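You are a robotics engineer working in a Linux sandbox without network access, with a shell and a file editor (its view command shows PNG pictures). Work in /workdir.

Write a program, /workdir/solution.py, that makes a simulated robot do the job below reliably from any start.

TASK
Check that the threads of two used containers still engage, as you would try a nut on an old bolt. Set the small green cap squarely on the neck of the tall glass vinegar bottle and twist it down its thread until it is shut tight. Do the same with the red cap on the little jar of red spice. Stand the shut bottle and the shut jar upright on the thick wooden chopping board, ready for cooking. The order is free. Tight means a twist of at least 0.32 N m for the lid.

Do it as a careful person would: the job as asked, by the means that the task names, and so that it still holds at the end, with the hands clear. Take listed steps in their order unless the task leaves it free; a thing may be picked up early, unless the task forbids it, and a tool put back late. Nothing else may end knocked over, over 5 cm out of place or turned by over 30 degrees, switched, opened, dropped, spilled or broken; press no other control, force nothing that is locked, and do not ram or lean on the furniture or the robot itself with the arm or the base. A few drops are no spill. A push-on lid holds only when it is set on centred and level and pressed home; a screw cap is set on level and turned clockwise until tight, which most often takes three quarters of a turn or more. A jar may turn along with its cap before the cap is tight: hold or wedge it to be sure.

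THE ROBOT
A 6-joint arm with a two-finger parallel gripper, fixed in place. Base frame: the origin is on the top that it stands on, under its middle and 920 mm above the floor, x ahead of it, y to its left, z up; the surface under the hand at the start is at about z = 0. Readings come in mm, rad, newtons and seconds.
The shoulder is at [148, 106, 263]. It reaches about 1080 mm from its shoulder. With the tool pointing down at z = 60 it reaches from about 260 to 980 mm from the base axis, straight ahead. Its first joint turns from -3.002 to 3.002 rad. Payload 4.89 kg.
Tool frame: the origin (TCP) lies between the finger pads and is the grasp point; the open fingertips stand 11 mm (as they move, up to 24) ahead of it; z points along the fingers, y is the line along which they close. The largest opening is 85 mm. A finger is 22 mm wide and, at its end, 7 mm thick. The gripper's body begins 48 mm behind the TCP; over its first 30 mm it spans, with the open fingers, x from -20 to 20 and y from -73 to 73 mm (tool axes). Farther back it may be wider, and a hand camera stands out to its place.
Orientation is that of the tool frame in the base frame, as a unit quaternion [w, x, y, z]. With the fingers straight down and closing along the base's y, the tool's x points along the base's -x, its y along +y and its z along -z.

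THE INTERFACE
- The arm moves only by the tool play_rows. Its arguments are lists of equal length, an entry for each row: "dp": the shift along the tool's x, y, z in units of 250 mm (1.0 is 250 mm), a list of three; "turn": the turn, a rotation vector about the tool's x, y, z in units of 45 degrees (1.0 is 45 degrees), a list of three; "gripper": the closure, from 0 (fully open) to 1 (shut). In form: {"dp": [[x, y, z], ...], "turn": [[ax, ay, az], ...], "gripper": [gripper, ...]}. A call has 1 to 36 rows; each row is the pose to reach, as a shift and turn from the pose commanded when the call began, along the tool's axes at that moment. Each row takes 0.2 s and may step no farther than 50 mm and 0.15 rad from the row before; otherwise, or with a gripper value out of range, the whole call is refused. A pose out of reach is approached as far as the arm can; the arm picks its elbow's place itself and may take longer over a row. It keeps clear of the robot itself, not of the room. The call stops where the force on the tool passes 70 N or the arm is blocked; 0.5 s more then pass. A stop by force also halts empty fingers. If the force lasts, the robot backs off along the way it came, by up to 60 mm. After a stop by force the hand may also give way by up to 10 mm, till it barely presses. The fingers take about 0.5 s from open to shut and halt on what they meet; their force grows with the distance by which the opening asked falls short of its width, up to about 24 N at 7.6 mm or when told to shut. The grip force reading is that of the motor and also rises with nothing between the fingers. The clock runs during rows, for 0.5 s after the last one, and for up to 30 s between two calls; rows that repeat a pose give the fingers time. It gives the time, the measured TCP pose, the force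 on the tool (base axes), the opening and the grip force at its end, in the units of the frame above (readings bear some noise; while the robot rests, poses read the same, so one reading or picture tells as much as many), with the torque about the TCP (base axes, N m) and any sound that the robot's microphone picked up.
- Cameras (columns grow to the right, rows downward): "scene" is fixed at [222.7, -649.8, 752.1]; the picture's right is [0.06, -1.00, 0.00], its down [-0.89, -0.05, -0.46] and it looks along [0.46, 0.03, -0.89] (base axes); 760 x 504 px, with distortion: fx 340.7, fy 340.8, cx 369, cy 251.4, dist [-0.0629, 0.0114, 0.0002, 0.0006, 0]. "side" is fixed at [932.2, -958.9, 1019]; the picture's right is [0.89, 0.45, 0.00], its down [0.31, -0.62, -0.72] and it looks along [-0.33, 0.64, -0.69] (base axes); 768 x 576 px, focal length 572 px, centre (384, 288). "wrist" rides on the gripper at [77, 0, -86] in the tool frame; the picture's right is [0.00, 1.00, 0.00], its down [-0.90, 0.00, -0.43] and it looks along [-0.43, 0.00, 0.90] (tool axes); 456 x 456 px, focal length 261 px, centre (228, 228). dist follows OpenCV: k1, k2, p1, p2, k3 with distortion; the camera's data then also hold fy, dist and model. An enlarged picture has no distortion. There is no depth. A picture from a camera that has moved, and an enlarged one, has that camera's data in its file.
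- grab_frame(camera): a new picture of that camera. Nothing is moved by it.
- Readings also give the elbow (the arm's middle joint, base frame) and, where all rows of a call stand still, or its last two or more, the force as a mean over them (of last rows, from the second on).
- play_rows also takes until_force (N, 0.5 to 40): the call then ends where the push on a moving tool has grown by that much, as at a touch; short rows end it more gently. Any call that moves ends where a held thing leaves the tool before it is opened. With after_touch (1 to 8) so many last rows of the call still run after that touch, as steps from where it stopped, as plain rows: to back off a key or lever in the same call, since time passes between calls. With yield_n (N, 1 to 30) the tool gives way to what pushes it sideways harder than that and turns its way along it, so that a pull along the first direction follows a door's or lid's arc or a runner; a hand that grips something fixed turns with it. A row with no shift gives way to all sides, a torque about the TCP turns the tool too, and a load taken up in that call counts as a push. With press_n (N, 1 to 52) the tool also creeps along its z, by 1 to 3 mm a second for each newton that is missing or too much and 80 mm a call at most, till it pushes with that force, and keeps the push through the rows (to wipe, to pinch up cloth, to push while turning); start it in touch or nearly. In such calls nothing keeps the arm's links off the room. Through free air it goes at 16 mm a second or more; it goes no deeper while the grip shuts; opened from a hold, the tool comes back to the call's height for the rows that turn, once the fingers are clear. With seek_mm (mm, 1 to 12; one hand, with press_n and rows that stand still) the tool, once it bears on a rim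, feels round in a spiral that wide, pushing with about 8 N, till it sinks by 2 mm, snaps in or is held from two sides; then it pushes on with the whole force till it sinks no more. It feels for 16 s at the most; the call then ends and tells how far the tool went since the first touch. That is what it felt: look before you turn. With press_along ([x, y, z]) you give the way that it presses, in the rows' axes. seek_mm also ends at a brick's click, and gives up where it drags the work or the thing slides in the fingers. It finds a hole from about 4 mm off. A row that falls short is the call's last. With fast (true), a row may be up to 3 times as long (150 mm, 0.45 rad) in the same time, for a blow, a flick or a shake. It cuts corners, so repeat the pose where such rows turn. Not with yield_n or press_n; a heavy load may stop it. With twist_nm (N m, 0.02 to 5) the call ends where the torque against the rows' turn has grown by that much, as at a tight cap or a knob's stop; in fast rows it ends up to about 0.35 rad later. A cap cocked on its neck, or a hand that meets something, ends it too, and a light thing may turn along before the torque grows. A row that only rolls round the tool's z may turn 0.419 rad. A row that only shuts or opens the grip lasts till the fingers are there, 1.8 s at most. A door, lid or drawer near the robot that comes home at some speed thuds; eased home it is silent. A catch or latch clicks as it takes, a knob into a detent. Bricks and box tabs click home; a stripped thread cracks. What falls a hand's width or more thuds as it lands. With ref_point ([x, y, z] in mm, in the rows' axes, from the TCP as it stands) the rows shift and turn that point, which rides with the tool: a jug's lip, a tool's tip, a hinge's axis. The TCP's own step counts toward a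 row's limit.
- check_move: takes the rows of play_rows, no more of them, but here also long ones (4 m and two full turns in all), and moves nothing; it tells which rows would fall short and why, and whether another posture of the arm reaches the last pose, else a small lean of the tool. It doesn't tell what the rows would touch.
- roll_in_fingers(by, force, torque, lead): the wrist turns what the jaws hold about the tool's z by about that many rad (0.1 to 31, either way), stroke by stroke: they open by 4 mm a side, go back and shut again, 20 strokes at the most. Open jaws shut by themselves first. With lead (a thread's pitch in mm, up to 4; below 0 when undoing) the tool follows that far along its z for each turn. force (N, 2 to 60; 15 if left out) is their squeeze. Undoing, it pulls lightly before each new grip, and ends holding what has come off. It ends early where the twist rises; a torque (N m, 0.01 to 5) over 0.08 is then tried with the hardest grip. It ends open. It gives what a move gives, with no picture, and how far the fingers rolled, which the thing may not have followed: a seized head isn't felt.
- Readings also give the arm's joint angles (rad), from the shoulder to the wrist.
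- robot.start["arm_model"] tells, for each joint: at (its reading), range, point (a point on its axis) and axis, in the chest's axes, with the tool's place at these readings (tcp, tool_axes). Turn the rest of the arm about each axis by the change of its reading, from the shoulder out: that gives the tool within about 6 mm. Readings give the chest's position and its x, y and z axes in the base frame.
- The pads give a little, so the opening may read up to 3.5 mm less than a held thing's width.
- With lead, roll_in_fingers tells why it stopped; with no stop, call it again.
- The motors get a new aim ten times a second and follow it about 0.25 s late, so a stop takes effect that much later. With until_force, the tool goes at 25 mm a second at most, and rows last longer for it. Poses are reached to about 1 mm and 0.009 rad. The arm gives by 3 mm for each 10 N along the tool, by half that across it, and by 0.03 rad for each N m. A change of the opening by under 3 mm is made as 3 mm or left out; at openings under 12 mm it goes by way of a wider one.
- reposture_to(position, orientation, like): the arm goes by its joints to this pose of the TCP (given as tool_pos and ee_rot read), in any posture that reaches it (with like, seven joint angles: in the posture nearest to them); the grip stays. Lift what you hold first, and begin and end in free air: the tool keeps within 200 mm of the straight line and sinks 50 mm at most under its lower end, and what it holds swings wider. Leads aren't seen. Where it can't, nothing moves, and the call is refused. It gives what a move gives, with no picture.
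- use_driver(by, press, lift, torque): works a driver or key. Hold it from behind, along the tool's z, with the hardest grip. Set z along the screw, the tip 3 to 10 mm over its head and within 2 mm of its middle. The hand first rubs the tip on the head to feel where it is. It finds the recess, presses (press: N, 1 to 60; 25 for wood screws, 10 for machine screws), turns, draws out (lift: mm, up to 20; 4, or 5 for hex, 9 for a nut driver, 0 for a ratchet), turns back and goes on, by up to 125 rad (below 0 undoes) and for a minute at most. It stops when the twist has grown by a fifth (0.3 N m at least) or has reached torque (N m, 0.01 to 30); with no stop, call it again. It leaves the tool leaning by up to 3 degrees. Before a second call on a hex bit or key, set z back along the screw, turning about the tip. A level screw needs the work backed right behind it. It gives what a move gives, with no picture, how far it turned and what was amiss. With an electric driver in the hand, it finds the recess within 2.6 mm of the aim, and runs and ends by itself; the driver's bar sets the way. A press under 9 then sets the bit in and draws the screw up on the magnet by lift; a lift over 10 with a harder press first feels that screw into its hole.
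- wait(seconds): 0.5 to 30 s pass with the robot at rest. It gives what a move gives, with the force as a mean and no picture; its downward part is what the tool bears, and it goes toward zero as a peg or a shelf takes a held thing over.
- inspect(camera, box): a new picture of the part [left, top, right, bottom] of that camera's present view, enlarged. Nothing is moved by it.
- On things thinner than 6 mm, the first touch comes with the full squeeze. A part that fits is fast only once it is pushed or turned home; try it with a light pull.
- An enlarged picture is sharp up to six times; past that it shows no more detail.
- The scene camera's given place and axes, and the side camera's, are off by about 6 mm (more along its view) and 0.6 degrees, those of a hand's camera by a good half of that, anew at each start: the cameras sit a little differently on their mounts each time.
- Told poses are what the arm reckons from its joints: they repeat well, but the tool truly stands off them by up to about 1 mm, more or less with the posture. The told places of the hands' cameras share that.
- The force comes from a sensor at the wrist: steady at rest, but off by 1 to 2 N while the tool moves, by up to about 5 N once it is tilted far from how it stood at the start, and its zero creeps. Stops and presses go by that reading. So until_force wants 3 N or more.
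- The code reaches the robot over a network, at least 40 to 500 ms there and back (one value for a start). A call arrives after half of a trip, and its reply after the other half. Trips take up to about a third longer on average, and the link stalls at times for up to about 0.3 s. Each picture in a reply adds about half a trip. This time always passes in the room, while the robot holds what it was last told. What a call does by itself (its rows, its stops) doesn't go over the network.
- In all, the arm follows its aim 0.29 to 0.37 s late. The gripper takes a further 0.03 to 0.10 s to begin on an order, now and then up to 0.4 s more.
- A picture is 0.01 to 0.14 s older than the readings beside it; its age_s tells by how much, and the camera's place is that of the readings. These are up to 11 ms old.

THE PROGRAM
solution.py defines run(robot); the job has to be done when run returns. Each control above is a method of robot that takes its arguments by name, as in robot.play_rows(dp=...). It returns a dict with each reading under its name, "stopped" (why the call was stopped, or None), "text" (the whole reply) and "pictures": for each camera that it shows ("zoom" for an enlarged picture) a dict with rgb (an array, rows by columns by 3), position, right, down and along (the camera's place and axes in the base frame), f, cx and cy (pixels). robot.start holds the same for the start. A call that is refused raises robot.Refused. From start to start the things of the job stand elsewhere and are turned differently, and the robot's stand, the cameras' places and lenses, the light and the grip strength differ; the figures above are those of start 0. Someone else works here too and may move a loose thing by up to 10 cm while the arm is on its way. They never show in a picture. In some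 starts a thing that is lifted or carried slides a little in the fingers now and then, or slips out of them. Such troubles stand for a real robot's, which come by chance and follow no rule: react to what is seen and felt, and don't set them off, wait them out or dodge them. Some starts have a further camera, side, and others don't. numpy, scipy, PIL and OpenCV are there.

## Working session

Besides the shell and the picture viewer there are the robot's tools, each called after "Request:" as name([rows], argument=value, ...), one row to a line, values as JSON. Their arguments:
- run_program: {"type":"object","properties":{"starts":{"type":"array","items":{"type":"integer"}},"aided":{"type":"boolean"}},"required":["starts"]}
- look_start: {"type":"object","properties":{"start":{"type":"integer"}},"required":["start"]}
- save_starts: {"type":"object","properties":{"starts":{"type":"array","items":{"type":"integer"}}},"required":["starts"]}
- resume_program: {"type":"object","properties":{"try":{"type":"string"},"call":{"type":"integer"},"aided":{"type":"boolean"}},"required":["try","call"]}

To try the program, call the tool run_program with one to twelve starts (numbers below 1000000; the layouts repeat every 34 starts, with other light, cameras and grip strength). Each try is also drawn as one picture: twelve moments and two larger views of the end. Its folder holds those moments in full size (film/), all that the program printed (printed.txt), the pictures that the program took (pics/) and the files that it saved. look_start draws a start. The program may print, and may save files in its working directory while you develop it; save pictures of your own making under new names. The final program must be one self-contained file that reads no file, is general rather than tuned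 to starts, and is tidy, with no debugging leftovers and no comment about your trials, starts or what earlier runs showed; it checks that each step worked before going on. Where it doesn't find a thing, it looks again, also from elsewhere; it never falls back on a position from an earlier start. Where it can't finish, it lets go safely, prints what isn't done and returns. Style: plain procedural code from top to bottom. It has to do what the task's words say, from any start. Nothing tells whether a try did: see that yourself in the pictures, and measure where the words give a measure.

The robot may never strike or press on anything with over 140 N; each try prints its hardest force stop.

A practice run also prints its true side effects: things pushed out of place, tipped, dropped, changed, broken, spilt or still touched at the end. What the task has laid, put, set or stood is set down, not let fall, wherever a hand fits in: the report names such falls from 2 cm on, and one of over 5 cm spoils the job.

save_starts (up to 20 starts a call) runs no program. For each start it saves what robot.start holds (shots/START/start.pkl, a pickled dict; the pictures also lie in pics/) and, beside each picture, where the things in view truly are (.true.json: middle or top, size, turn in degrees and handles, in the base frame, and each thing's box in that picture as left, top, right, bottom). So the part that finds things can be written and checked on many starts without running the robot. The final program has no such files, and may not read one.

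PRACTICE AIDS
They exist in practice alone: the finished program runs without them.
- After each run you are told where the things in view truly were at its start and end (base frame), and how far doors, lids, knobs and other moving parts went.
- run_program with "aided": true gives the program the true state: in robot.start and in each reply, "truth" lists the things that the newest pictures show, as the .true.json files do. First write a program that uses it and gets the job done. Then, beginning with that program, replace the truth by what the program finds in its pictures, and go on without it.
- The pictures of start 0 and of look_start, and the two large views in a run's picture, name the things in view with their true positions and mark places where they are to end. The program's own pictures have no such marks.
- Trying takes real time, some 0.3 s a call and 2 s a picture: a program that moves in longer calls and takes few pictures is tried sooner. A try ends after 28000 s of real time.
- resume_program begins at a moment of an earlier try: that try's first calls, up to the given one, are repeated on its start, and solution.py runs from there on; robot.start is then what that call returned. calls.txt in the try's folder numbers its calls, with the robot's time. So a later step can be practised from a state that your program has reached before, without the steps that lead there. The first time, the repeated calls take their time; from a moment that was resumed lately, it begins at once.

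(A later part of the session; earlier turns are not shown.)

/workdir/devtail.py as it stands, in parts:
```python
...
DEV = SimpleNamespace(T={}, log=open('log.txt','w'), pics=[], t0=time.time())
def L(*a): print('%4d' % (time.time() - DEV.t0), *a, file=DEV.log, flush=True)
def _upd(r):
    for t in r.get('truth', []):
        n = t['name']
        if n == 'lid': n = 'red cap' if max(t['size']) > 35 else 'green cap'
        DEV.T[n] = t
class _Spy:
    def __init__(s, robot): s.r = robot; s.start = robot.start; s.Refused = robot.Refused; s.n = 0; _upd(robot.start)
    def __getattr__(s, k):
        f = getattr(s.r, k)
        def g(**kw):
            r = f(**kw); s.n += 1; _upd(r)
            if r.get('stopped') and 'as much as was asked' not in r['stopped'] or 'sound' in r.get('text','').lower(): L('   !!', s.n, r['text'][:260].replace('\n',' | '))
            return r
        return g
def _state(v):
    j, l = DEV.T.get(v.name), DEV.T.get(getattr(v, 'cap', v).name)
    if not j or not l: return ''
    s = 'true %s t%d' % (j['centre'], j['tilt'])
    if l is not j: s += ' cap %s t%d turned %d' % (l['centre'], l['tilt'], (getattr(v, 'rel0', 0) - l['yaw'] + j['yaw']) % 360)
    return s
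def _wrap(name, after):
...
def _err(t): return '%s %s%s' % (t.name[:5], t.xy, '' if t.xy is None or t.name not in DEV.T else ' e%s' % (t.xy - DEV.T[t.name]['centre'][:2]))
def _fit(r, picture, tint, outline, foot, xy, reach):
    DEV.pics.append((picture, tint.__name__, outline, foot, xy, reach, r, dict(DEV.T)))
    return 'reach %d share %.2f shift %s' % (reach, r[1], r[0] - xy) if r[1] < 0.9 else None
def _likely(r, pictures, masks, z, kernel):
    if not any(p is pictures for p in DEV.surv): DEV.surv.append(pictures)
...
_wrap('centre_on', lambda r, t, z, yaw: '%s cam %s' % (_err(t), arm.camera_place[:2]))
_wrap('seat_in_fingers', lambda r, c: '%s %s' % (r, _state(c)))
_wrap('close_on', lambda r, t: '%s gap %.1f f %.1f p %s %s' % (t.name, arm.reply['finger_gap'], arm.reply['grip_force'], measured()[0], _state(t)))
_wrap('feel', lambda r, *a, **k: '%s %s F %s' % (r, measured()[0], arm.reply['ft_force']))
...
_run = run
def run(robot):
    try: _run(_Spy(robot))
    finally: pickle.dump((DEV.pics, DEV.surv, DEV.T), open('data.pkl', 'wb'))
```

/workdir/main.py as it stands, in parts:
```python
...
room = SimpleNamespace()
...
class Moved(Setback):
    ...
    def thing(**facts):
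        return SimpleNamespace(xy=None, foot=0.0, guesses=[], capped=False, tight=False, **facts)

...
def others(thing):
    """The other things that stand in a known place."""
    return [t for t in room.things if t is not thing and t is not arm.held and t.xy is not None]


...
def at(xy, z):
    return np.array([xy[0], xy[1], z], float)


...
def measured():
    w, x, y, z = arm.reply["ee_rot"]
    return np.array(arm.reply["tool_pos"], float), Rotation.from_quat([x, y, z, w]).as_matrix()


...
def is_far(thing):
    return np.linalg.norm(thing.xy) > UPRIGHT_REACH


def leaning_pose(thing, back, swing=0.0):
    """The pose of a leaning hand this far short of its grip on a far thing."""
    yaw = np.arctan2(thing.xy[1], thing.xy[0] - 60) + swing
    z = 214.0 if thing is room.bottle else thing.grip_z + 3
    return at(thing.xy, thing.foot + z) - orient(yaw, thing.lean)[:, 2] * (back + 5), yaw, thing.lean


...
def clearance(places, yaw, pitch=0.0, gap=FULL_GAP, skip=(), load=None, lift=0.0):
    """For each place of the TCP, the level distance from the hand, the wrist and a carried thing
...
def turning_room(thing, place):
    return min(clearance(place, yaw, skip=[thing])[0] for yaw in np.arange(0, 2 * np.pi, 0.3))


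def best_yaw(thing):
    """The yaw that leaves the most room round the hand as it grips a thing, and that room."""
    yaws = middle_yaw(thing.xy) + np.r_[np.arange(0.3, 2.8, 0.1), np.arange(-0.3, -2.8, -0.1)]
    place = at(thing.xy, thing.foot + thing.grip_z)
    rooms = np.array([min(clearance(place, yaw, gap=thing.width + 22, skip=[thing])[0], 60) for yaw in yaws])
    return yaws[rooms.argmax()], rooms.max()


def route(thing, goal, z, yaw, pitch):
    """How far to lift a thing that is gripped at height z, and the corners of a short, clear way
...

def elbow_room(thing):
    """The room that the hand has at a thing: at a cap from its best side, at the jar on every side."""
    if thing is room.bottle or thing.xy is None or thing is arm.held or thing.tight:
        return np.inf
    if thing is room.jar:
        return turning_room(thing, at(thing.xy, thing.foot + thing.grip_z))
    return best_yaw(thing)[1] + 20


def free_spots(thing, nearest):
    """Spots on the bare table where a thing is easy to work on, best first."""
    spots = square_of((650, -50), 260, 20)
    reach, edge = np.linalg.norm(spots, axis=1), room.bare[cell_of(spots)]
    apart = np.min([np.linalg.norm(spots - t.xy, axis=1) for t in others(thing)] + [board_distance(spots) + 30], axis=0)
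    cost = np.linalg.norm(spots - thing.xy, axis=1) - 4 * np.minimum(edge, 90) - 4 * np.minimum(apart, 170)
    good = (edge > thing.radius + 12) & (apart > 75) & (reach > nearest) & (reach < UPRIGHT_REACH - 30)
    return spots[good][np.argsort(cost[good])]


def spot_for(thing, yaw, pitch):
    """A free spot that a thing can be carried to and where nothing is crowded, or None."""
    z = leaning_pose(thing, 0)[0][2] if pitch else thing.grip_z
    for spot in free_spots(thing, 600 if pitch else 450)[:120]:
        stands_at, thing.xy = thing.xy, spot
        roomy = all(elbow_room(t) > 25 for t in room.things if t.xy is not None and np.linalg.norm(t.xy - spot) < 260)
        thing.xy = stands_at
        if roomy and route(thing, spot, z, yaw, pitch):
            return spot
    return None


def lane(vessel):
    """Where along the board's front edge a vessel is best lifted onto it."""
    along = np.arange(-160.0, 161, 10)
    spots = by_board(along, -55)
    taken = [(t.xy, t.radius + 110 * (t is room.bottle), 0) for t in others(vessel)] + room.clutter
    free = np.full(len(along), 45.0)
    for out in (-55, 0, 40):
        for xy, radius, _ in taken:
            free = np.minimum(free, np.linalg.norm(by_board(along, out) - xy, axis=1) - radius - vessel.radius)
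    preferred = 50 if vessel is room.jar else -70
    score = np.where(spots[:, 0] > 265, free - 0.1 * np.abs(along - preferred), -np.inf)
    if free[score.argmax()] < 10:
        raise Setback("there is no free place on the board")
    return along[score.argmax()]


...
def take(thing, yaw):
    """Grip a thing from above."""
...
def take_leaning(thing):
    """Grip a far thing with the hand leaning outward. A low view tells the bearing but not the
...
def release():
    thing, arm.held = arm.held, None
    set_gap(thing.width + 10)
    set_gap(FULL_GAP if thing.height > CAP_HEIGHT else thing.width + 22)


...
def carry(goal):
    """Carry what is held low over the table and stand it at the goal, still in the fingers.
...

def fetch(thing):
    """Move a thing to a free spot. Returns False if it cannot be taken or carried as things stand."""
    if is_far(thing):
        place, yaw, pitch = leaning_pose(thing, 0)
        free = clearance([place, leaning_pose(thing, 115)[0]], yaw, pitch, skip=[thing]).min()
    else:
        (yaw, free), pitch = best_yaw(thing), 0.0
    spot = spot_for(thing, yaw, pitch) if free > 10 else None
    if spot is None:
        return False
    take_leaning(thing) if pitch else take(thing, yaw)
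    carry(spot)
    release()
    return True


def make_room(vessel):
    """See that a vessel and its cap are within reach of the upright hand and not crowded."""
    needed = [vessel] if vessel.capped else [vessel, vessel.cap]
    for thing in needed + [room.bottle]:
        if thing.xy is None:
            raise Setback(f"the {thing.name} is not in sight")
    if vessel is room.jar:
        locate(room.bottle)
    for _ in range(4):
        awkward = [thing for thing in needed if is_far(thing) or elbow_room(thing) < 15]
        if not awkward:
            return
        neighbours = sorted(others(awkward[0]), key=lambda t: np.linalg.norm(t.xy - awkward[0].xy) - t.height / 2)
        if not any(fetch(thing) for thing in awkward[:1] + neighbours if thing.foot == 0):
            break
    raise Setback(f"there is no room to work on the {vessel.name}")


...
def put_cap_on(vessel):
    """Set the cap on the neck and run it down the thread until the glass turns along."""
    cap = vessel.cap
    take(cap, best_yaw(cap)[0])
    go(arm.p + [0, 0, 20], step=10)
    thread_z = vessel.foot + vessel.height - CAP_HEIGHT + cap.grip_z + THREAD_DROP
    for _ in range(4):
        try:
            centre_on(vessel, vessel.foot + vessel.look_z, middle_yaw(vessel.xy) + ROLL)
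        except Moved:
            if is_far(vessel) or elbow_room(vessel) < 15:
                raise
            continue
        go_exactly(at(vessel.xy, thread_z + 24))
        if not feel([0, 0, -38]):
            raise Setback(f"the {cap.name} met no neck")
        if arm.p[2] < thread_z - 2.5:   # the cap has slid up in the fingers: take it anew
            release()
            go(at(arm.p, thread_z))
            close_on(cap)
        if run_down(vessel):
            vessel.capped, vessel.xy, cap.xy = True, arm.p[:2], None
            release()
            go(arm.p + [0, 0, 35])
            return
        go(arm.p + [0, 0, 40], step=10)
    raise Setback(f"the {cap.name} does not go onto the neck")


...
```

```bash
cd /workdir; python - <<'E'
s=open('main.py').read()
def rep(a,b,n=1):
    global s
    assert s.count(a)==n,(a,s.count(a)); s=s.replace(a,b)
def fn(name,nxt,new):
    global s
    a=s.index('def %s('%name); b=s.index(nxt,a+5); s=s[:a]+new.strip('\n')+'\n\n\n'+s[b:]
fn('elbow_room','def free_spots','''
def grip_pose(thing):
    """The pose in which a thing is gripped, and the room that the hand has there."""
    if is_far(thing):
        place, yaw, pitch = leaning_pose(thing, 0)
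        return (place, yaw, pitch), clearance([place, leaning_pose(thing, 115)[0]], yaw, pitch, skip=[thing]).min()
    yaw, free = best_yaw(thing)
    return (at(thing.xy, thing.foot + thing.grip_z), yaw, 0.0), free


def elbow_room(thing):
    """The room to spare for the work on a thing. The hand has to turn all round the jar."""
    if thing is room.jar and not thing.tight and not is_far(thing):
        return turning_room(thing, at(thing.xy, thing.foot + thing.grip_z)) - 15
    return grip_pose(thing)[1] + 5
''')
fn('spot_for','def lane','''
def spot_for(thing):
    """A free spot to which a thing can be carried and where it crowds nothing, or None."""
    (place, yaw, pitch), stands_at = grip_pose(thing)[0], thing.xy
    spots = free_spots(thing, 600 if pitch else 450)
    thing.xy = None
    needs = [(t, min(10, elbow_room(t) - 1)) for t in others(thing) if t.foot == 0] + [(thing, 10)]
    for spot in spots[np.linalg.norm(spots - stands_at, axis=1) > 50][:120]:
        thing.xy = spot
        roomy = all(elbow_room(t) > need for t, need in needs)
        thing.xy = stands_at
        if roomy and route(thing, spot, place[2], yaw, pitch):
            return spot
    thing.xy = stands_at
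    return None
''')
fn('fetch','def make_room','''
def fetch(thing):
    """Move a thing to a free spot. Returns False if it cannot be taken or carried as things stand."""
    (_, yaw, pitch), free = grip_pose(thing)
    spot = spot_for(thing) if free > -5 else None
    if spot is None:
        return False
    take_leaning(thing) if pitch else take(thing, yaw)
    carry(spot)
    release()
    return True
''')
rep("if is_far(thing) or elbow_room(thing) < 15]","if is_far(thing) or elbow_room(thing) < 0]")
rep("if is_far(vessel) or elbow_room(vessel) < 15:","if is_far(vessel) or elbow_room(vessel) < 0:")
open('main.py','w').write(s)
E
python plan.py 40 v | awk '{printf "%s | ", $0} /FAIL|ROOM/{print ""}'
```

```text
0  s-236 s-12 v/171 v-615  0.1s | 1  s-286 s-12 v/84 v-540  0.1s | 2  s-290 s-12 v/111 v-544  0.1s | 3  s-196 s-12 v/126 v-587  0.1s | 4  s-486 s-12 v/258 v-378  0.1s | 5  s-286 s-12 v/215 v-544  0.1s | 6  s-171 s-12 v/214 v-540  0.1s | 7  s-174 s-279 s-12 v/105 v-540  0.1s | 8  s-296 s-12 v/274 v-540  0.1s | 9  s-238 s-12 v-137 v-287  0.1s | 10  s-296 s-12 v/226 v-544  0.1s | 11  s-103 s-12 v-477  0.0s | 12  s-430 s-12 v/155 v-540  0.1s | 13  s-431 s-12 v/178 v-540  0.1s | 14  s-303 s-12 v/265 v-340  0.1s | 15  s-168 s-241 s-12 v-138 v-340  0.5s | 16  s-48 s-12 v-555  0.0s | 17  s-250 s-12 v/80 v-587  0.1s | 18  s-367 s-12 v/180 v-540  0.1s | 19  s-219 s-12 v/243 v-540  0.1s | 20  s-294 s-12 v-522  0.0s | 21  s-183 s-12 v/442 v-340  0.1s | 22  s-335 s-12 v-580  0.0s | 23  s-214 s-12 v/269 v-540  0.1s | 24  s-177 s-12 v/220 v-540  0.1s | 25  s-160 s-12 v/233 v-540  0.1s | 26  s-263 s-12 v/259 v-544  0.1s | 27  s-195 s-12 v-121 v-583  0.1s | 28  s-316 s-12 v/74 v-587  0.1s | 29  s-159 s-12 v/351 v-340  0.1s | 30  s-328 s-12 v/343 v-340  0.1s | 31  s-238 s-12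 v-446  0.0s | 32  s-193 s-12 v-512  0.0s | 33  s-274 s-12 v/221 v-587  0.1s | 0 1360 | 
```

```bash
cd /workdir; python - <<'E'
s=open('devtail.py').read()
a=s.index('def _fit('); b=s.index('def _likely')
s=s[:a]+'''def _fit(r, picture, tint, outline, foot, xy, reach):
    if r[1] < 0.85: DEV.pics.append((picture, '', outline, foot, xy, reach, r, dict(DEV.T)))
    return 'reach %d share %.2f shift %s' % (reach, r[1], r[0] - xy) if r[1] < 0.85 else None
'''+s[b:]
s=s.replace("_wrap('seat_in_fingers', lambda r, c: '%s %s' % (r, _state(c)))\n","""_wrap('run_down', lambda r, v: '%s %s' % (r, _state(v)))
_wrap('hangs_free', lambda r: '%s p %s dF %s M %s %s' % (r, measured()[0], arm.reply['ft_force'] - arm.idle_force, arm.reply['moment'], _state(arm.held)[:32]))
_wrap('take_leaning', lambda r, t: _err(t))
_wrap('release', lambda r: ' '.join('%s %s t%d' % (n[:3], t['centre'], t['tilt']) for n, t in DEV.T.items() if n[:3] in ('red', 'gre', 'spi', 'vin') and np.linalg.norm(np.array(t['centre'][:2]) - arm.p[:2]) < 60))
""")
s=s.replace("            r = f(**kw); s.n += 1; _upd(r)\n","""            r = f(**kw); s.n += 1; _upd(r)
            if r.get('time_s', 0) > DEV.limit: L('DEV ABORT'); raise _Abort()
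""")
s=s.replace("class _Spy:","class _Abort(Exception): pass\nDEV.limit = 750\nclass _Spy:")
s=s.replace("    try: _run(_Spy(robot))\n","    try: _run(_Spy(robot))\n    except _Abort: print('DEV ABORT')\n")
s=s.replace("(DEV.pics, DEV.surv, DEV.T)","(DEV.pics[:40], DEV.surv[-3:], DEV.T)")
open('devtail.py','w').write(s)
E
./mk
```

```text
(no output)
```

Request:
run_program(starts=[3,10,4,11,7,15,2,24,9,22,21,8], aided=true)

```text
start 3: the program ran to its end; ended at 750 s after 506 calls; force stops 5, the hardest at 70 N; side effects: vinegar/cap is still touched; picture: runs/020_start3/film.png
truly, at the start (base frame, mm): vinegar bottle middle [922.0, -94.0, 117.0], turned 154.0 degrees; spice jar middle [425.0, -10.0, 50.0], turned -149.0 degrees; chopping board middle [372.0, -460.0, 20.0], turned 180.0 degrees; lid middle [480.0, -100.0, 9.0], turned 180.0 degrees; peeled potato middle [519.0, -340.0, 63.0], turned -161.0 degrees
truly, at the end (base frame, mm): vinegar bottle middle [490.0, -133.0, 131.0], turned 74.0 degrees; spice jar middle [408.0, -289.0, 90.0], turned 40.0 degrees; chopping board middle [371.0, -463.0, 20.0], turned -180.0 degrees; lid middle [491.0, -133.0, 242.0], turned -11.0 degrees; lid middle [408.0, -289.0, 135.0], turned 164.0 degrees; peeled potato middle [520.0, -345.0, 63.0], turned -161.0 degrees; glass water bowl middle [381.0, -462.0, 83.0], turned -180.0 degrees
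truly, parts that move: cloth drawer slides from 0 (shut) to 350 (open) mm: 0 at the start, 0 to 0 on the way, 0 at the end
Trying again: the cap of the spice jar is not tight yet
Trying again: the cap of the spice jar is not tight yet
Trying again: the cap of the spice jar is not tight yet
Trying again: the cap of the spice jar is not tight yet
Trying again: the cap of the spice jar is not tight yet
DEV ABORT

start 10: the program ran to its end; ended at 433 s after 279 calls; force stops 0; side effects: none; picture: runs/020_start10/film.png
truly, at the start (base frame, mm): vinegar bottle middle [1067.0, 6.0, 117.0], turned 110.0 degrees; spice jar middle [617.0, 103.0, 50.0], turned -18.0 degrees; chopping board middle [422.0, -410.0, 20.0], turned 180.0 degrees
truly, at the end (base frame, mm): vinegar bottle middle [267.0, -253.0, 157.0], turned 30.0 degrees; spice jar middle [456.0, -237.0, 90.0], turned -173.0 degrees; chopping board middle [421.0, -412.0, 20.0], turned -180.0 degrees; lid middle [267.0, -253.0, 268.0], turned -106.0 degrees; lid middle [456.0, -237.0, 135.0], turned -81.0 degrees; peeled potato middle [567.0, -292.0, 63.0], turned -161.0 degrees; glass water bowl middle [431.0, -412.0, 83.0], turned -180.0 degrees
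The spice jar is shut and on the board.
The vinegar bottle is shut and on the board.

start 4: the program ran to its end; ended at 478 s after 300 calls; force stops 5, the hardest at 81 N; side effects: none; picture: runs/020_start4/film.png
truly, at the start (base frame, mm): vinegar bottle middle [965.0, 111.0, 117.0], turned 167.0 degrees; spice jar middle [882.0, -39.0, 50.0], turned 92.0 degrees; chopping board middle [472.0, -410.0, 20.0], turned 180.0 degrees
truly, at the end (base frame, mm): vinegar bottle middle [406.0, -252.0, 157.0], turned 83.0 degrees; spice jar middle [584.0, -60.0, 50.0], turned -72.0 degrees; chopping board middle [472.0, -410.0, 20.0], turned 180.0 degrees; lid middle [584.0, -60.0, 97.0], turned 167.0 degrees; lid middle [406.0, -252.0, 268.0], turned -140.0 degrees; peeled potato middle [619.0, -290.0, 63.0], turned -161.0 degrees; glass water bowl middle [482.0, -410.0, 83.0], turned 180.0 degrees
Trying again: the red cap met no neck
Trying again: a move fell short (stopped in row 9: the force on the tool passed its limit at 70 N (the readings are from after the stop); the commanded pose is now the measured one)
Trying again: a move fell short (stopped in row 9: the force on the tool passed its limit at 70 N (the readings are from after the stop); the commanded pose is now the measured one)
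Trying again: a move fell short (stopped in row 9: the force on the tool passed its limit at 81 N (the readings are from after the stop); the commanded pose is now the measured one)
Trying again: a move fell short (stopped in row 9: the force on the tool passed its limit at 70 N (the readings are from after the stop); the commanded pose is now the measured one)
Trying again: a move fell short (stopped in row 9: the force on the tool passed its limit at 72 N (the readings are from after the stop); the commanded pose is now the measured one)
Trying again: the red cap slipped out of the fingers
Trying again: the fingers closed to 0 mm, not on the spice jar
Trying again: the spice jar has been moved
Trying again: the spice jar has been moved
Trying again: the spice jar has been moved
Trying again: the spice jar has been moved
Trying again: the spice jar has been moved
Trying again: the spice jar has been moved
Trying again: the spice jar has been moved
Trying again: the spice jar has been moved
The spice jar is NOT done.
The vinegar bottle is shut and on the board.

start 11: the program ran to its end; ended at 373 s after 236 calls; force stops 0; side effects: none; picture: runs/020_start11/film.png
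truly, at the start (base frame, mm): vinegar bottle middle [789.0, -9.0, 117.0], turned 53.0 degrees; spice jar middle [573.0, -185.0, 50.0], turned -62.0 degrees; chopping board middle [422.0, -460.0, 20.0], turned 180.0 degrees; glass water bowl middle [432.0, -460.0, 83.0], turned -180.0 degrees; potato middle [95.0, -448.0, 88.0], turned -85.0 degrees; potato middle [84.0, -375.0, 72.0], turned 136.0 degrees
truly, at the end (base frame, mm): vinegar bottle middle [347.0, -302.0, 157.0], turned -29.0 degrees; spice jar middle [457.0, -289.0, 90.0], turned -174.0 degrees; chopping board middle [422.0, -460.0, 20.0], turned -180.0 degrees; lid middle [347.0, -302.0, 268.0], turned -47.0 degrees; lid middle [457.0, -289.0, 135.0], turned 32.0 degrees; peeled potato middle [568.0, -341.0, 63.0], turned -161.0 degrees; glass water bowl middle [432.0, -461.0, 83.0], turned -180.0 degrees
The spice jar is shut and on the board.
The vinegar bottle is shut and on the board.

start 7: the program ran to its end; ended at 421 s after 277 calls; force stops 0; side effects: none; picture: runs/020_start7/film.png
truly, at the start (base frame, mm): vinegar bottle middle [940.0, -45.0, 117.0], turned -65.0 degrees; spice jar middle [824.0, -2.0, 50.0], turned 133.0 degrees; chopping board middle [422.0, -460.0, 20.0], turned 180.0 degrees; glass water bowl middle [432.0, -460.0, 83.0], turned -180.0 degrees; potato middle [95.0, -448.0, 88.0], turned -85.0 degrees; potato middle [84.0, -375.0, 72.0], turned 136.0 degrees; potato middle [43.0, -475.0, 77.0], turned 123.0 degrees; peeled potato middle [569.0, -340.0, 63.0], turned -161.0 degrees; potato middle [-6.0, -397.0, 83.0], turned -88.0 degrees; large glass bowl middle [16.0, -408.0, 59.0], turned 180.0 degrees; potato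 middle [11.0, -361.0, 34.0], turned -175.0 degrees; potato middle [18.0, -430.0, 34.0], turned 171.0 degrees
truly, at the end (base frame, mm): vinegar bottle middle [357.0, -303.0, 157.0], turned -154.0 degrees; spice jar middle [456.0, -290.0, 90.0], turned 2.0 degrees; chopping board middle [421.0, -462.0, 20.0], turned -180.0 degrees; lid middle [357.0, -303.0, 268.0], turned -38.0 degrees; lid middle [456.0, -290.0, 135.0], turned -56.0 degrees; peeled potato middle [570.0, -344.0, 63.0], turned -161.0 degrees; glass water bowl middle [431.0, -462.0, 83.0], turned -180.0 degrees
The spice jar is shut and on the board.
The vinegar bottle is shut and on the board.

start 15: the program ran to its end; ended at 752 s after 410 calls; force stops 6, the hardest at 70 N; side effects: none; picture: runs/020_start15/film.png
truly, at the start (base frame, mm): vinegar bottle middle [704.0, -23.0, 117.0], turned -92.0 degrees; spice jar middle [638.0, -106.0, 50.0], turned 82.0 degrees; chopping board middle [372.0, -460.0, 20.0], turned 180.0 degrees; peeled potato middle [519.0, -340.0, 63.0], turned -161.0 degrees; glass water bowl middle [382.0, -460.0, 83.0], turned -180.0 degrees; lid middle [480.0, -100.0, 9.0], turned 180.0 degrees
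truly, at the end (base frame, mm): vinegar bottle middle [704.0, -23.0, 117.0], turned -92.0 degrees; spice jar middle [420.0, -223.0, 50.0], turned -31.0 degrees; chopping board middle [372.0, -460.0, 20.0], turned 180.0 degrees; lid middle [420.0, -223.0, 95.0], turned -144.0 degrees; peeled potato middle [519.0, -340.0, 63.0], turned -162.0 degrees; glass water bowl middle [382.0, -460.0, 83.0], turned 180.0 degrees; lid middle [730.0, -100.0, 9.0], turned 180.0 degrees; potato middle [34.0, -375.0, 72.0], turned 136.0 degrees; potato middle [45.0, -448.0, 88.0], turned -85.0 degrees
Trying again: the cap of the spice jar is not tight yet
Trying again: the cap of the spice jar is not tight yet
Trying again: the cap of the spice jar is not tight yet
Trying again: the cap of the spice jar is not tight yet
Trying again: the cap of the spice jar is not tight yet
Trying again: the cap of the spice jar is not tight yet
DEV ABORT

start 2: the program ran to its end; ended at 371 s after 255 calls; force stops 0; side effects: none; picture: runs/020_start2/film.png
truly, at the start (base frame, mm): vinegar bottle middle [960.0, 85.0, 117.0], turned -79.0 degrees; spice jar middle [675.0, 52.0, 50.0], turned 156.0 degrees; chopping board middle [422.0, -410.0, 20.0], turned 180.0 degrees
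truly, at the end (base frame, mm): vinegar bottle middle [353.0, -251.0, 157.0], turned -155.0 degrees; spice jar middle [453.0, -238.0, 90.0], turned 38.0 degrees; chopping board middle [421.0, -411.0, 20.0], turned -180.0 degrees; lid middle [353.0, -251.0, 268.0], turned -105.0 degrees; lid middle [453.0, -238.0, 135.0], turned -45.0 degrees; peeled potato middle [568.0, -291.0, 63.0], turned -161.0 degrees; glass water bowl middle [431.0, -411.0, 83.0], turned -180.0 degrees
The spice jar is shut and on the board.
The vinegar bottle is shut and on the board.

start 24: the program ran to its end; ended at 751 s after 421 calls; force stops 5, the hardest at 70 N; side effects: vinegar is still touched; picture: runs/020_start24/film.png
truly, at the start (base frame, mm): vinegar bottle middle [1013.0, -138.0, 117.0], turned -50.0 degrees; spice jar middle [519.0, -35.0, 50.0], turned -52.0 degrees; chopping board middle [422.0, -460.0, 20.0], turned 180.0 degrees; lid middle [530.0, -100.0, 9.0], turned 180.0 degrees; peeled potato middle [569.0, -340.0, 63.0], turned -161.0 degrees
truly, at the end (base frame, mm): vinegar bottle middle [949.0, -80.0, 131.0], turned -50.0 degrees; spice jar middle [460.0, -289.0, 90.0], turned 70.0 degrees; chopping board middle [421.0, -462.0, 20.0], turned -180.0 degrees; lid middle [780.0, -100.0, 9.0], turned 180.0 degrees; cloth drawer middle [850.0, -109.0, -139.0], slid to 0.0 (shut 0.0, open 350.0); measuring jug middle [1250.0, -280.0, 73.0], turned 180.0 degrees; woven placemat middle [853.0, -441.0, 1.0], its own corners [[1048.0, -201.0, 1.0], [658.0, -201.0, 1.0], [658.0, -681.0, 1.0], [1048.0, -681.0, 1.0]], 100% lying open
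truly, parts that move: cloth drawer slides from 0 (shut) to 350 (open) mm: 0 at the start, 0 to 0 on the way, 0 at the end
Trying again: the cap of the spice jar is not tight yet
Trying again: the cap of the spice jar is not tight yet
Trying again: the cap of the spice jar is not tight yet
Trying again: the cap of the spice jar is not tight yet
Trying again: the cap of the spice jar is not tight yet
DEV ABORT

start 9: the program ran to its end; ended at 443 s after 247 calls; force stops 0; side effects: none; picture: runs/020_start9/film.png
truly, at the start (base frame, mm): vinegar bottle middle [708.0, -61.0, 117.0], turned 69.0 degrees; spice jar middle [497.0, 81.0, 50.0], turned 126.0 degrees; chopping board middle [422.0, -410.0, 20.0], turned 180.0 degrees
truly, at the end (base frame, mm): vinegar bottle middle [356.0, -254.0, 157.0], turned -17.0 degrees; spice jar middle [456.0, -240.0, 90.0], turned -23.0 degrees; chopping board middle [421.0, -413.0, 20.0], turned -180.0 degrees; lid middle [356.0, -254.0, 268.0], turned -33.0 degrees; lid middle [456.0, -240.0, 135.0], turned -143.0 degrees; peeled potato middle [567.0, -293.0, 63.0], turned -161.0 degrees; glass water bowl middle [431.0, -412.0, 83.0], turned -180.0 degrees
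The spice jar is shut and on the board.
The vinegar bottle is shut and on the board.

start 22: the program ran to its end; ended at 397 s after 234 calls; force stops 0; side effects: none; picture: runs/020_start22/film.png
truly, at the start (base frame, mm): vinegar bottle middle [850.0, -8.0, 117.0], turned -42.0 degrees; spice jar middle [755.0, -162.0, 50.0], turned 73.0 degrees; chopping board middle [372.0, -460.0, 20.0], turned 180.0 degrees; glass water bowl middle [382.0, -460.0, 83.0], turned 180.0 degrees; peeled potato middle [519.0, -340.0, 63.0], turned -161.0 degrees
truly, at the end (base frame, mm): vinegar bottle middle [302.0, -303.0, 157.0], turned -118.0 degrees; spice jar middle [400.0, -289.0, 90.0], turned -48.0 degrees; chopping board middle [371.0, -461.0, 20.0], turned -180.0 degrees; lid middle [302.0, -303.0, 268.0], turned -8.0 degrees; lid middle [400.0, -289.0, 135.0], turned -52.0 degrees; peeled potato middle [518.0, -342.0, 63.0], turned -161.0 degrees; glass water bowl middle [381.0, -461.0, 83.0], turned -180.0 degrees
The spice jar is shut and on the board.
The vinegar bottle is shut and on the board.

start 21: the program ran to its end; ended at 751 s after 473 calls; force stops 5, the hardest at 70 N; side effects: none; picture: runs/020_start21/film.png
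truly, at the start (base frame, mm): vinegar bottle middle [1112.0, -6.0, 117.0], turned 109.0 degrees; spice jar middle [491.0, -25.0, 50.0], turned -66.0 degrees; chopping board middle [472.0, -460.0, 20.0], turned 180.0 degrees; lid middle [580.0, -100.0, 9.0], turned 180.0 degrees
truly, at the end (base frame, mm): vinegar bottle middle [669.0, 9.0, 117.0], turned 106.0 degrees; spice jar middle [510.0, -290.0, 90.0], turned 98.0 degrees; chopping board middle [471.0, -462.0, 20.0], turned -180.0 degrees; lid middle [669.0, 9.0, 229.0], turned 36.0 degrees; lid middle [510.0, -290.0, 135.0], turned 117.0 degrees; peeled potato middle [617.0, -343.0, 63.0], turned -161.0 degrees
Trying again: the cap of the spice jar is not tight yet
Trying again: the cap of the spice jar is not tight yet
Trying again: the cap of the spice jar is not tight yet
Trying again: the cap of the spice jar is not tight yet
Trying again: the cap of the spice jar is not tight yet
DEV ABORT

start 8: the program ran to its end; ended at 373 s after 260 calls; force stops 0; side effects: none; picture: runs/020_start8/film.png
truly, at the start (base frame, mm): vinegar bottle middle [1085.0, -131.0, 117.0], turned 64.0 degrees; spice jar middle [693.0, -9.0, 50.0], turned 120.0 degrees; chopping board middle [422.0, -460.0, 20.0], turned 180.0 degrees; peeled potato middle [569.0, -340.0, 63.0], turned -161.0 degrees; glass water bowl middle [432.0, -460.0, 83.0], turned -180.0 degrees; lid middle [530.0, -100.0, 9.0], turned 180.0 degrees
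truly, at the end (base frame, mm): vinegar bottle middle [350.0, -303.0, 157.0], turned -11.0 degrees; spice jar middle [460.0, -287.0, 90.0], turned -21.0 degrees; chopping board middle [421.0, -463.0, 20.0], turned -180.0 degrees; lid middle [350.0, -303.0, 268.0], turned -24.0 degrees; lid middle [460.0, -287.0, 135.0], turned -68.0 degrees; peeled potato middle [567.0, -343.0, 63.0], turned -161.0 degrees; glass water bowl middle [431.0, -463.0, 83.0], turned -180.0 degrees
The spice jar is shut and on the board.
The vinegar bottle is shut and on the board.
```

```bash
cd /workdir; for s in 3 15; do echo S$s; ./lg $s '.' 170 | grep -A13 -m1 ' wedge true'; done; echo S4; ./lg 4 '.' 210 | head -16
```

```text
S3
 256 82 wedge true [407, -224, 50] t0 cap [407, -224, 95] t0 turned 247 t=127
 275 86 feel True [407.8 -224.3 55.4] F [0, 0.2, 0.9]
 279 87 move [408.8 -225.4 54.7] yaw -0.38 F [-1.5, 1.6, 16.2] Mz 0.00 95] t1 turned 247
 284 88 move [409. -225.8 54.4] yaw -0.38 F [-0.9, 4.3, 30.6] Mz 0.01 95] t1 turned 247
 289 89 move [409.6 -226.2 54.1] yaw -0.38 F [-3, 5.1, 46.9] Mz -0.01 95] t1 turned 247
 293 90 move [409.9 -226.5 54.1] yaw -0.38 F [-4.4, 6.8, 53.3] Mz -0.01 95] t1 turned 246
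 302 91 move [410.4 -226.8 54. ] yaw -0.46 F [-0.6, 8.3, 53.2] Mz 0.15 95] t1 turned 249
 311 92 move [410.7 -226.6 54.3] yaw -0.54 F [-1.6, 11.6, 52.8] Mz 0.12 95] t1 turned 251
 319 !! 93 time_s: 142.4 | tool_pos: [410.8, -226.9, 55] | ee_rot: [0.011, 0.271, 0.963, -0.01] | ft_force: [0, 0, 4.4] | moment: [0.14, 0.01, 0.01] | finger_gap: 85.2 | 
 319 93 move [410.8 -226.9 55. ] yaw -0.55 F [0, 0, 4.4] Mz 0.01 95] t0 turned 251
 324 94 tighten SETBACK Setback the cap of the spice jar is not tight yet
 408 117 survey red c None +1 | green [735. -99.] e[5. 1.] +1 | spice [411. -225.] e[2. -2.] +0 | vineg [918. -96.] e[-4. -2.] +2
 426 120 study_board [378. -247.9] -0.006 clutter 152 true [372, -460, 20]
 473 131 close_on spice jar gap 42.7 f 24.9 p [407.7 -224. 69.9] true [409, -223, 50] t0 cap [409, -224, 95] t0 turned 251
S15
 507 101 wedge true [408, -223, 50] t0 cap [408, -223, 95] t0 turned 245 t=196
 525 105 feel True [409.5 -223.1 55.4] F [0.3, 0.5, 1.1]
 530 106 move [409.5 -223.6 54.7] yaw -0.36 F [0.3, 2.6, 16.6] Mz -0.01 95] t0 turned 245
 536 107 move [410.3 -224. 54.5] yaw -0.36 F [-1.8, 3.3, 30.8] Mz -0.04 95] t0 turned 245
 543 108 move [410.8 -224.6 54.3] yaw -0.36 F [-3.5, 6.5, 47.6] Mz -0.06 95] t1 turned 245
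 551 109 move [411.4 -225.2 54.3] yaw -0.44 F [-1.6, 6.7, 52.6] Mz 0.11 95] t1 turned 247
 561 110 move [411.6 -225.8 54.2] yaw -0.52 F [1.3, 10.1, 52.9] Mz 0.11 95] t1 turned 250
 567 !! 111 time_s: 213.2 | tool_pos: [411.3, -225.5, 56] | ee_rot: [0.012, 0.26, 0.965, -0.008] | ft_force: [0.5, 3.1, 7] | moment: [-0.06, 0.1, -0.02] | finger_gap: 85.
 567 111 move [411.3 -225.5 56. ] yaw -0.53 F [0.5, 3.1, 7] Mz -0.02 95] t1 turned 249
 574 112 tighten SETBACK Setback the cap of the spice jar is not tight yet
 647 130 survey red c None +1 | green [726. -99.] e[-4. 1.] +1 | spice [408. -222.] e[-1. 1.] +0 | vineg [705. -24.] e[1. -1.] +1
 664 133 study_board [369. -240.4] 0.008 clutter 139 true [372, -460, 20]
 720 146 close_on spice jar gap 42.9 f 28.8 p [409.3 -223.2 70.9] true [409, -224, 50] t0 cap [409, -224, 95] t0 turned 250
 720 146 route (15, [([418.7, -200.4])])
S4
 38 15 survey red c [582. -45.] +1 | green [831. -45.] +0 | spice [882. -33.] e[0. 6.] +0 | vineg [966. 114.] e[1. 3.] +2
 46 17 study_board [477. -197.2] -0.000 clutter 149 true [472, -410, 20]
 77 30 centre_on red c [579.9 -50. ] e[-0.1 -0. ] cam [79.6 -4.8]
 87 34 close_on red cap gap 38.9 f 37.8 p [579.7 -50.3 25.7] true [580, -50, 9] t0
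 123 45 centre_on spice [882. -38.9] e[-0. 0.1] cam [79.6 -4.7]
 134 47 feel False [882.1 -38.6 101.3] F [-0.8, 0.2, 1.8]
 134 47 put_cap_on SETBACK Setback the red cap met no neck
 166 !! 50 time_s: 83 | tool_pos: [570.9, -50, 99.6] | ee_rot: [0.001, 0.03, 1, -0.001] | ft_force: [1, 0.7, 0.6] | moment: [-0.12, 0.12, 0.02] | finger_gap: 38.4 | grip_force: 36.2 | joint angles: [-0.361, 0.3
 187 !! 53 time_s: 88.5 | tool_pos: [571.2, -50.3, 97.9] | ee_rot: [-0.003, 0.03, 1, 0] | ft_force: [-0.7, -0.5, 0.6] | moment: [0.04, 0.02, -0.01] | finger_gap: 38.4 | grip_force: 37.3 | joint angles: [-0.361,
 207 !! 56 time_s: 94.1 | tool_pos: [575.1, -51.3, 96.9] | ee_rot: [0.011, 0.03, 0.999, 0.001] | ft_force: [-2.4, 0.1, 5] | moment: [-0.01, 0.1, 0.01] | finger_gap: 38.9 | grip_force: 37 | joint angles: [-0.367
 220 !! 59 time_s: 99.7 | tool_pos: [576.1, -50.3, 93.8] | ee_rot: [0.006, 0.029, 1, 0.001] | ft_force: [-0.4, 1.3, 4.4] | moment: [0.15, 0.11, 0.01] | finger_gap: 41.6 | grip_force: 37 | joint angles: [-0.361,
 235 !! 62 time_s: 105.6 | tool_pos: [576.7, -52.5, 94.2] | ee_rot: [0.006, 0.028, 1, 0] | ft_force: [0.4, 0.7, 3.8] | moment: [0.06, -0.03, 0.01] | finger_gap: 41.6 | grip_force: 37.7 | joint angles: [-0.365, 
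 239 !! 63 time_s: 107.3 | tool_pos: [575.7, -52.4, 254.4] | ee_rot: [0.008, 0.028, 1, -0.002] | ft_force: [-0.2, 1, -0.5] | moment: [-0.15, -0.03, -0.01] | finger_gap: 0 | grip_force: 28 | joint angles: [-0.36
 239 63 move SETBACK Setback the red cap slipped out of the fingers
 314 82 survey red c [612. -63.] e[21. -5.] +0 | green [828. -51.] e[-2. -1.] +0 | spice [612. -63.] e[21. -5.] +0 | vineg [963. 108.] e[-2. -3.] +2
 326 84 study_board [477. -194.5] 0.002 clutter 146 true [472, -410, 20]
```

```bash
cd /workdir; f(){ grep -A$2 -m1 ' wedge true' runs/$1/log.txt | sed -E 's/^ *[0-9]+ [0-9]+ //; s/\.0\b//g; s/ +/ /g; s/\[ /[/g; s/move //; s/ 95\]//; s/turned //' | cut -c1-110; }; for r in 018_start15 018_start24 020_start24 020_start8; do echo $r; f $r 15; done; ./lg 21 'hangs' 130 | head -4;  ./lg 21 'hangs|take_lean|close_on vin' 150 | tail -14
```

```text
018_start15
wedge true [409, -223, 50] t0 cap [409, -223, t0 246 t=195
feel True [409.1 -223.2 55.3] F [-0.3, 1.3, 1.3]
[409.5 -223.6 55. ] yaw -0.37 F [-2.3, 4.2, 16.5] Mz -0.03 t0 246
[409.7 -223.8 54.7] yaw -0.37 F [-3.6, 5.1, 33.9] Mz -0.03 t0 246
[410. -224.1 54.6] yaw -0.37 F [-5.5, 8.3, 48.5] Mz -0.06 t0 246
[410.6 -224.4 54.3] yaw -0.45 F [-4.9, 10.5, 55] Mz 0.11 t0 249
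[410.5 -224.9 54.4] yaw -0.53 F [-2.4, 11.7, 51.5] Mz 0.17 t1 250
[411.1 -225.2 54.5] yaw -0.61 F [-2.5, 13.8, 54.9] Mz 0.06 t1 251
[412.2 -225.1 54.4] yaw -0.69 F [1.6, 14.4, 52.1] Mz 0.17 t1 251
[412.6 -225.6 54.5] yaw -0.77 F [2.7, 16.1, 51.9] Mz 0.13 t1 254
[412.7 -225.6 54.4] yaw -0.85 F [5.1, 15.9, 53.8] Mz 0.26 t1 256
[412.6 -225.5 54.4] yaw -0.93 F [5.7, 15.5, 50.5] Mz 0.31 t1 259
[412.4 -225.3 54.3] yaw -1.01 F [2.6, 16, 54.3] Mz 0.31 94] t1 261
[413.1 -225.1 54.3] yaw -1.09 F [4.3, 17.3, 54] Mz 0.31 94] t1 262
[413.3 -225.1 54.3] yaw -1.17 F [6.2, 15.6, 51.5] Mz 0.34 94] t1 263
[413.4 -225.1 54.2] yaw -1.25 F [7.8, 15, 53.3] Mz 0.38 94] t1 264
018_start24
wedge true [463, -224, 50] t0 cap [463, -224, t0 247 t=158
feel True [461.2 -224.1 56. ] F [-0.1, -0.2, 1.6]
[461.7 -224.3 55.5] yaw -0.37 F [-1.5, 3, 16.5] Mz -0.01 t0 247
[462. -224.7 55.2] yaw -0.37 F [-3.7, 6.5, 33.2] Mz 0.04 t1 247
[462.3 -224.5 54.9] yaw -0.37 F [-3.7, 6.7, 45.3] Mz 0.00 t0 247
[463. -224.5 55. ] yaw -0.37 F [-5.9, 8.2, 54.6] Mz -0.01 t0 247
[463.4 -225. 55.2] yaw -0.45 F [-4.6, 10.5, 52] Mz 0.06 t1 249
[463.9 -225. 54.9] yaw -0.53 F [-2.2, 15.2, 55.4] Mz 0.14 t0 252
[463.7 -225.1 54.9] yaw -0.61 F [-2.6, 14.3, 52.5] Mz 0.17 t0 254
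[464.2 -224.8 54.9] yaw -0.69 F [2.5, 16, 51.3] Mz 0.27 t0 256
[464.5 -224.7 54.7] yaw -0.77 F [3.2, 16.8, 54.2] Mz 0.29 94] t0 259
[464.9 -224.7 54.9] yaw -0.85 F [3.1, 16.5, 54.1] Mz 0.32 94] t0 260
[464.9 -224.6 54.9] yaw -0.93 F [6.5, 17.6, 53.7] Mz 0.31 94] t1 262
[465.5 -224.5 55.1] yaw -1.01 F [7, 16.7, 50.8] Mz 0.33 94] t1 263
[466. -224.5 55. ] yaw -1.09 F [9.4, 16.6, 53] Mz 0.34 94] t1 262
[466. -224.6 55.1] yaw -1.17 F [9.7, 13.5, 52.4] Mz 0.38 t1 263
020_start24
wedge true [459, -224, 50] t0 cap [459, -224, t0 246 t=147
feel True [460.2 -223.9 55.9] F [0.4, -0.5, 1]
[460.8 -224.5 55.5] yaw -0.37 F [-1.1, 1.8, 16.1] Mz -0.01 t0 246
[461. -224.6 55.2] yaw -0.37 F [-1.9, 2.8, 29] Mz -0.02 t0 246
[461.6 -225.2 55. ] yaw -0.37 F [-3, 5.9, 45.6] Mz -0.02 t0 246
[461.8 -225.3 54.9] yaw -0.37 F [-3.7, 7.3, 51.5] Mz -0.04 t0 246
[462.3 -225.4 54.9] yaw -0.45 F [-4, 7.7, 53.7] Mz 0.06 t1 248
[462.3 -225.8 54.9] yaw -0.53 F [-2.2, 12.3, 54.7] Mz 0.12 t1 251
[462.7 -225.7 54.9] yaw -0.61 F [-0.1, 12.2, 51.6] Mz 0.16 t0 253
[463. -225.9 54.7] yaw -0.69 F [2.2, 16.5, 54.5] Mz 0.23 t1 255
[463.2 -225.7 54.6] yaw -0.77 F [2.2, 14.1, 51.4] Mz 0.19 94] t0 258
[463.7 -225.6 54.6] yaw -0.85 F [3.6, 13.8, 53.2] Mz 0.23 94] t0 259
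[464.2 -225.8 54.6] yaw -0.93 F [6.6, 16.2, 53.4] Mz 0.27 94] t1 260
[464.6 -226. 54.9] yaw -1.01 F [6.9, 14.3, 52.9] Mz 0.24 94] t0 260
[465. -226.3 54.9] yaw -1.09 F [8, 14.2, 52.1] Mz 0.24 94] t1 260
[465.4 -226.6 55. ] yaw -1.17 F [7, 12.8, 52.6] Mz 0.20 t1 261
020_start8
wedge true [459, -224, 50] t0 cap [459, -224, t0 247 t=121
feel True [459.3 -224. 55.5] F [-0.5, 0.4, 1.5]
[459.5 -224.2 55. ] yaw -0.36 F [-0.8, 1.1, 16.3] Mz 0.00 t0 247
[459.9 -225. 54.9] yaw -0.36 F [-3, 2, 29.9] Mz 0.00 t0 247
[460.5 -225.3 54.6] yaw -0.36 F [-5.8, 3, 46.6] Mz 0.00 t1 247
[460.6 -225.5 54.5] yaw -0.36 F [-5.7, 5.9, 52] Mz 0.00 t1 247
[461.1 -225.7 54.3] yaw -0.44 F [-6.6, 7.1, 54.8] Mz 0.14 t1 250
[461.1 -226. 54.3] yaw -0.52 F [-5.4, 9, 55] Mz 0.17 t1 253
[461.9 -225.7 54.5] yaw -0.60 F [-0.9, 12.8, 52] Mz 0.15 t1 253
[462.4 -225.9 54.5] yaw -0.68 F [0.5, 16.3, 54.9] Mz 0.17 t1 256
[462.9 -225.6 54.5] yaw -0.76 F [2.8, 15.2, 54.4] Mz 0.17 t1 257
[463.5 -225.8 54.6] yaw -0.84 F [3.7, 14.6, 54.2] Mz 0.20 t1 257
[463.9 -226. 54.7] yaw -0.92 F [6.4, 17, 51.3] Mz 0.18 t1 257
[464.1 -226.4 54.7] yaw -1.00 F [8.3, 14.4, 53.1] Mz 0.31 t1 259
[464.4 -226.7 54.7] yaw -1.08 F [7, 14.8, 53.5] Mz 0.32 t1 260
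[464.4 -226.5 54.6] yaw -1.16 F [8.9, 14.6, 55.2] Mz 0.41 t1 262
 206 68 hangs_free True p [494.2 -69.8 85.1] dF [-0.3 0.3 -1.5] M [-0.09, -0.03, 0] true [494, -70, 65] t0 cap
 209 69 hangs_free True p [496.6 -114.3 85.5] dF [-0.3 0.6 -1.4] M [-0.13, -0.02, -0.02] true [496, -114, 65] t0 ca
 213 70 hangs_free True p [498.7 -159.1 85.1] dF [-0.4 0.3 -1.4] M [-0.1, -0.04, 0.01] true [499, -159, 64] t0 ca
 218 71 hangs_free True p [500.6 -204. 85.4] dF [0.2 0.2 -1.5] M [-0.06, 0.05, -0.01] true [500, -204, 65] t0 ca
1179 292 hangs_free True p [511.1 -203.9 84.6] dF [-0.3 -0.2 -1.5] M [-0.02, 0.01, 0.01] true [511, -204, 65] t0 ca
1418 344 hangs_free True p [511. -202.6 84.8] dF [0. -0.8 -1.1] M [0.05, -0.04, -0.01] true [512, -202, 65] t0 ca
1697 393 hangs_free True p [511.3 -212.1 85.4] dF [-0.1 0.5 -1.5] M [-0.11, 0.04, 0] true [511, -213, 65] t0 ca
1769 415 close_on vinegar bottle gap 25.8 f 40.3 p [1107.9 -5.7 217.3] true [1112, -6, 117] t0 cap [830, -100, 9] t0 turned 289
1769 415 take_leaning vineg [1111.8 -5.3] e[-0.2 0.7]
1780 417 hangs_free True p [1058.5 -4.4 232.7] dF [0.9 0.2 -7.2] M [0, -0.03, 0.09] true [1063, -5, 132] t0 ca
1784 418 hangs_free True p [1009.6 -2.4 233.2] dF [0.5 0.3 -7.2] M [0, -0.06, 0.03] true [1014, -3, 132] t0 ca
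1788 419 hangs_free True p [960.3 -0.6 232.8] dF [0.6 0.3 -7.3] M [0.01, -0.05, 0.03] true [965, -1, 132] t0 cap
1793 420 hangs_free True p [911.7 1.2 233.1] dF [0.8 0. -7.2] M [0, -0.04, 0.11] true [916, 1, 132] t0 cap 
1798 421 hangs_free True p [862.4 2.4 233.4] dF [0.6 0.2 -7.5] M [0.03, -0.07, 0.06] true [866, 2, 133] t0 cap 
1802 422 hangs_free True p [813.7 4.3 233.1] dF [0.6 0.5 -7.3] M [-0.01, -0.05, 0.03] true [818, 4, 132] t0 cap 
1806 423 hangs_free True p [764.7 6.3 233.4] dF [0.7 0.4 -7.4] M [0.02, -0.07, 0.03] true [769, 6, 133] t0 cap 
1810 424 hangs_free True p [715.1 7.7 233.6] dF [0.5 0.2 -7.4] M [0.01, -0.08, 0.07] true [719, 7, 133] t0 cap 
1814 425 hangs_free True p [666.3 9.7 233.4] dF [0.5 0.2 -7.4] M [0, -0.09, 0.05] true [671, 9, 133] t0 cap 
```

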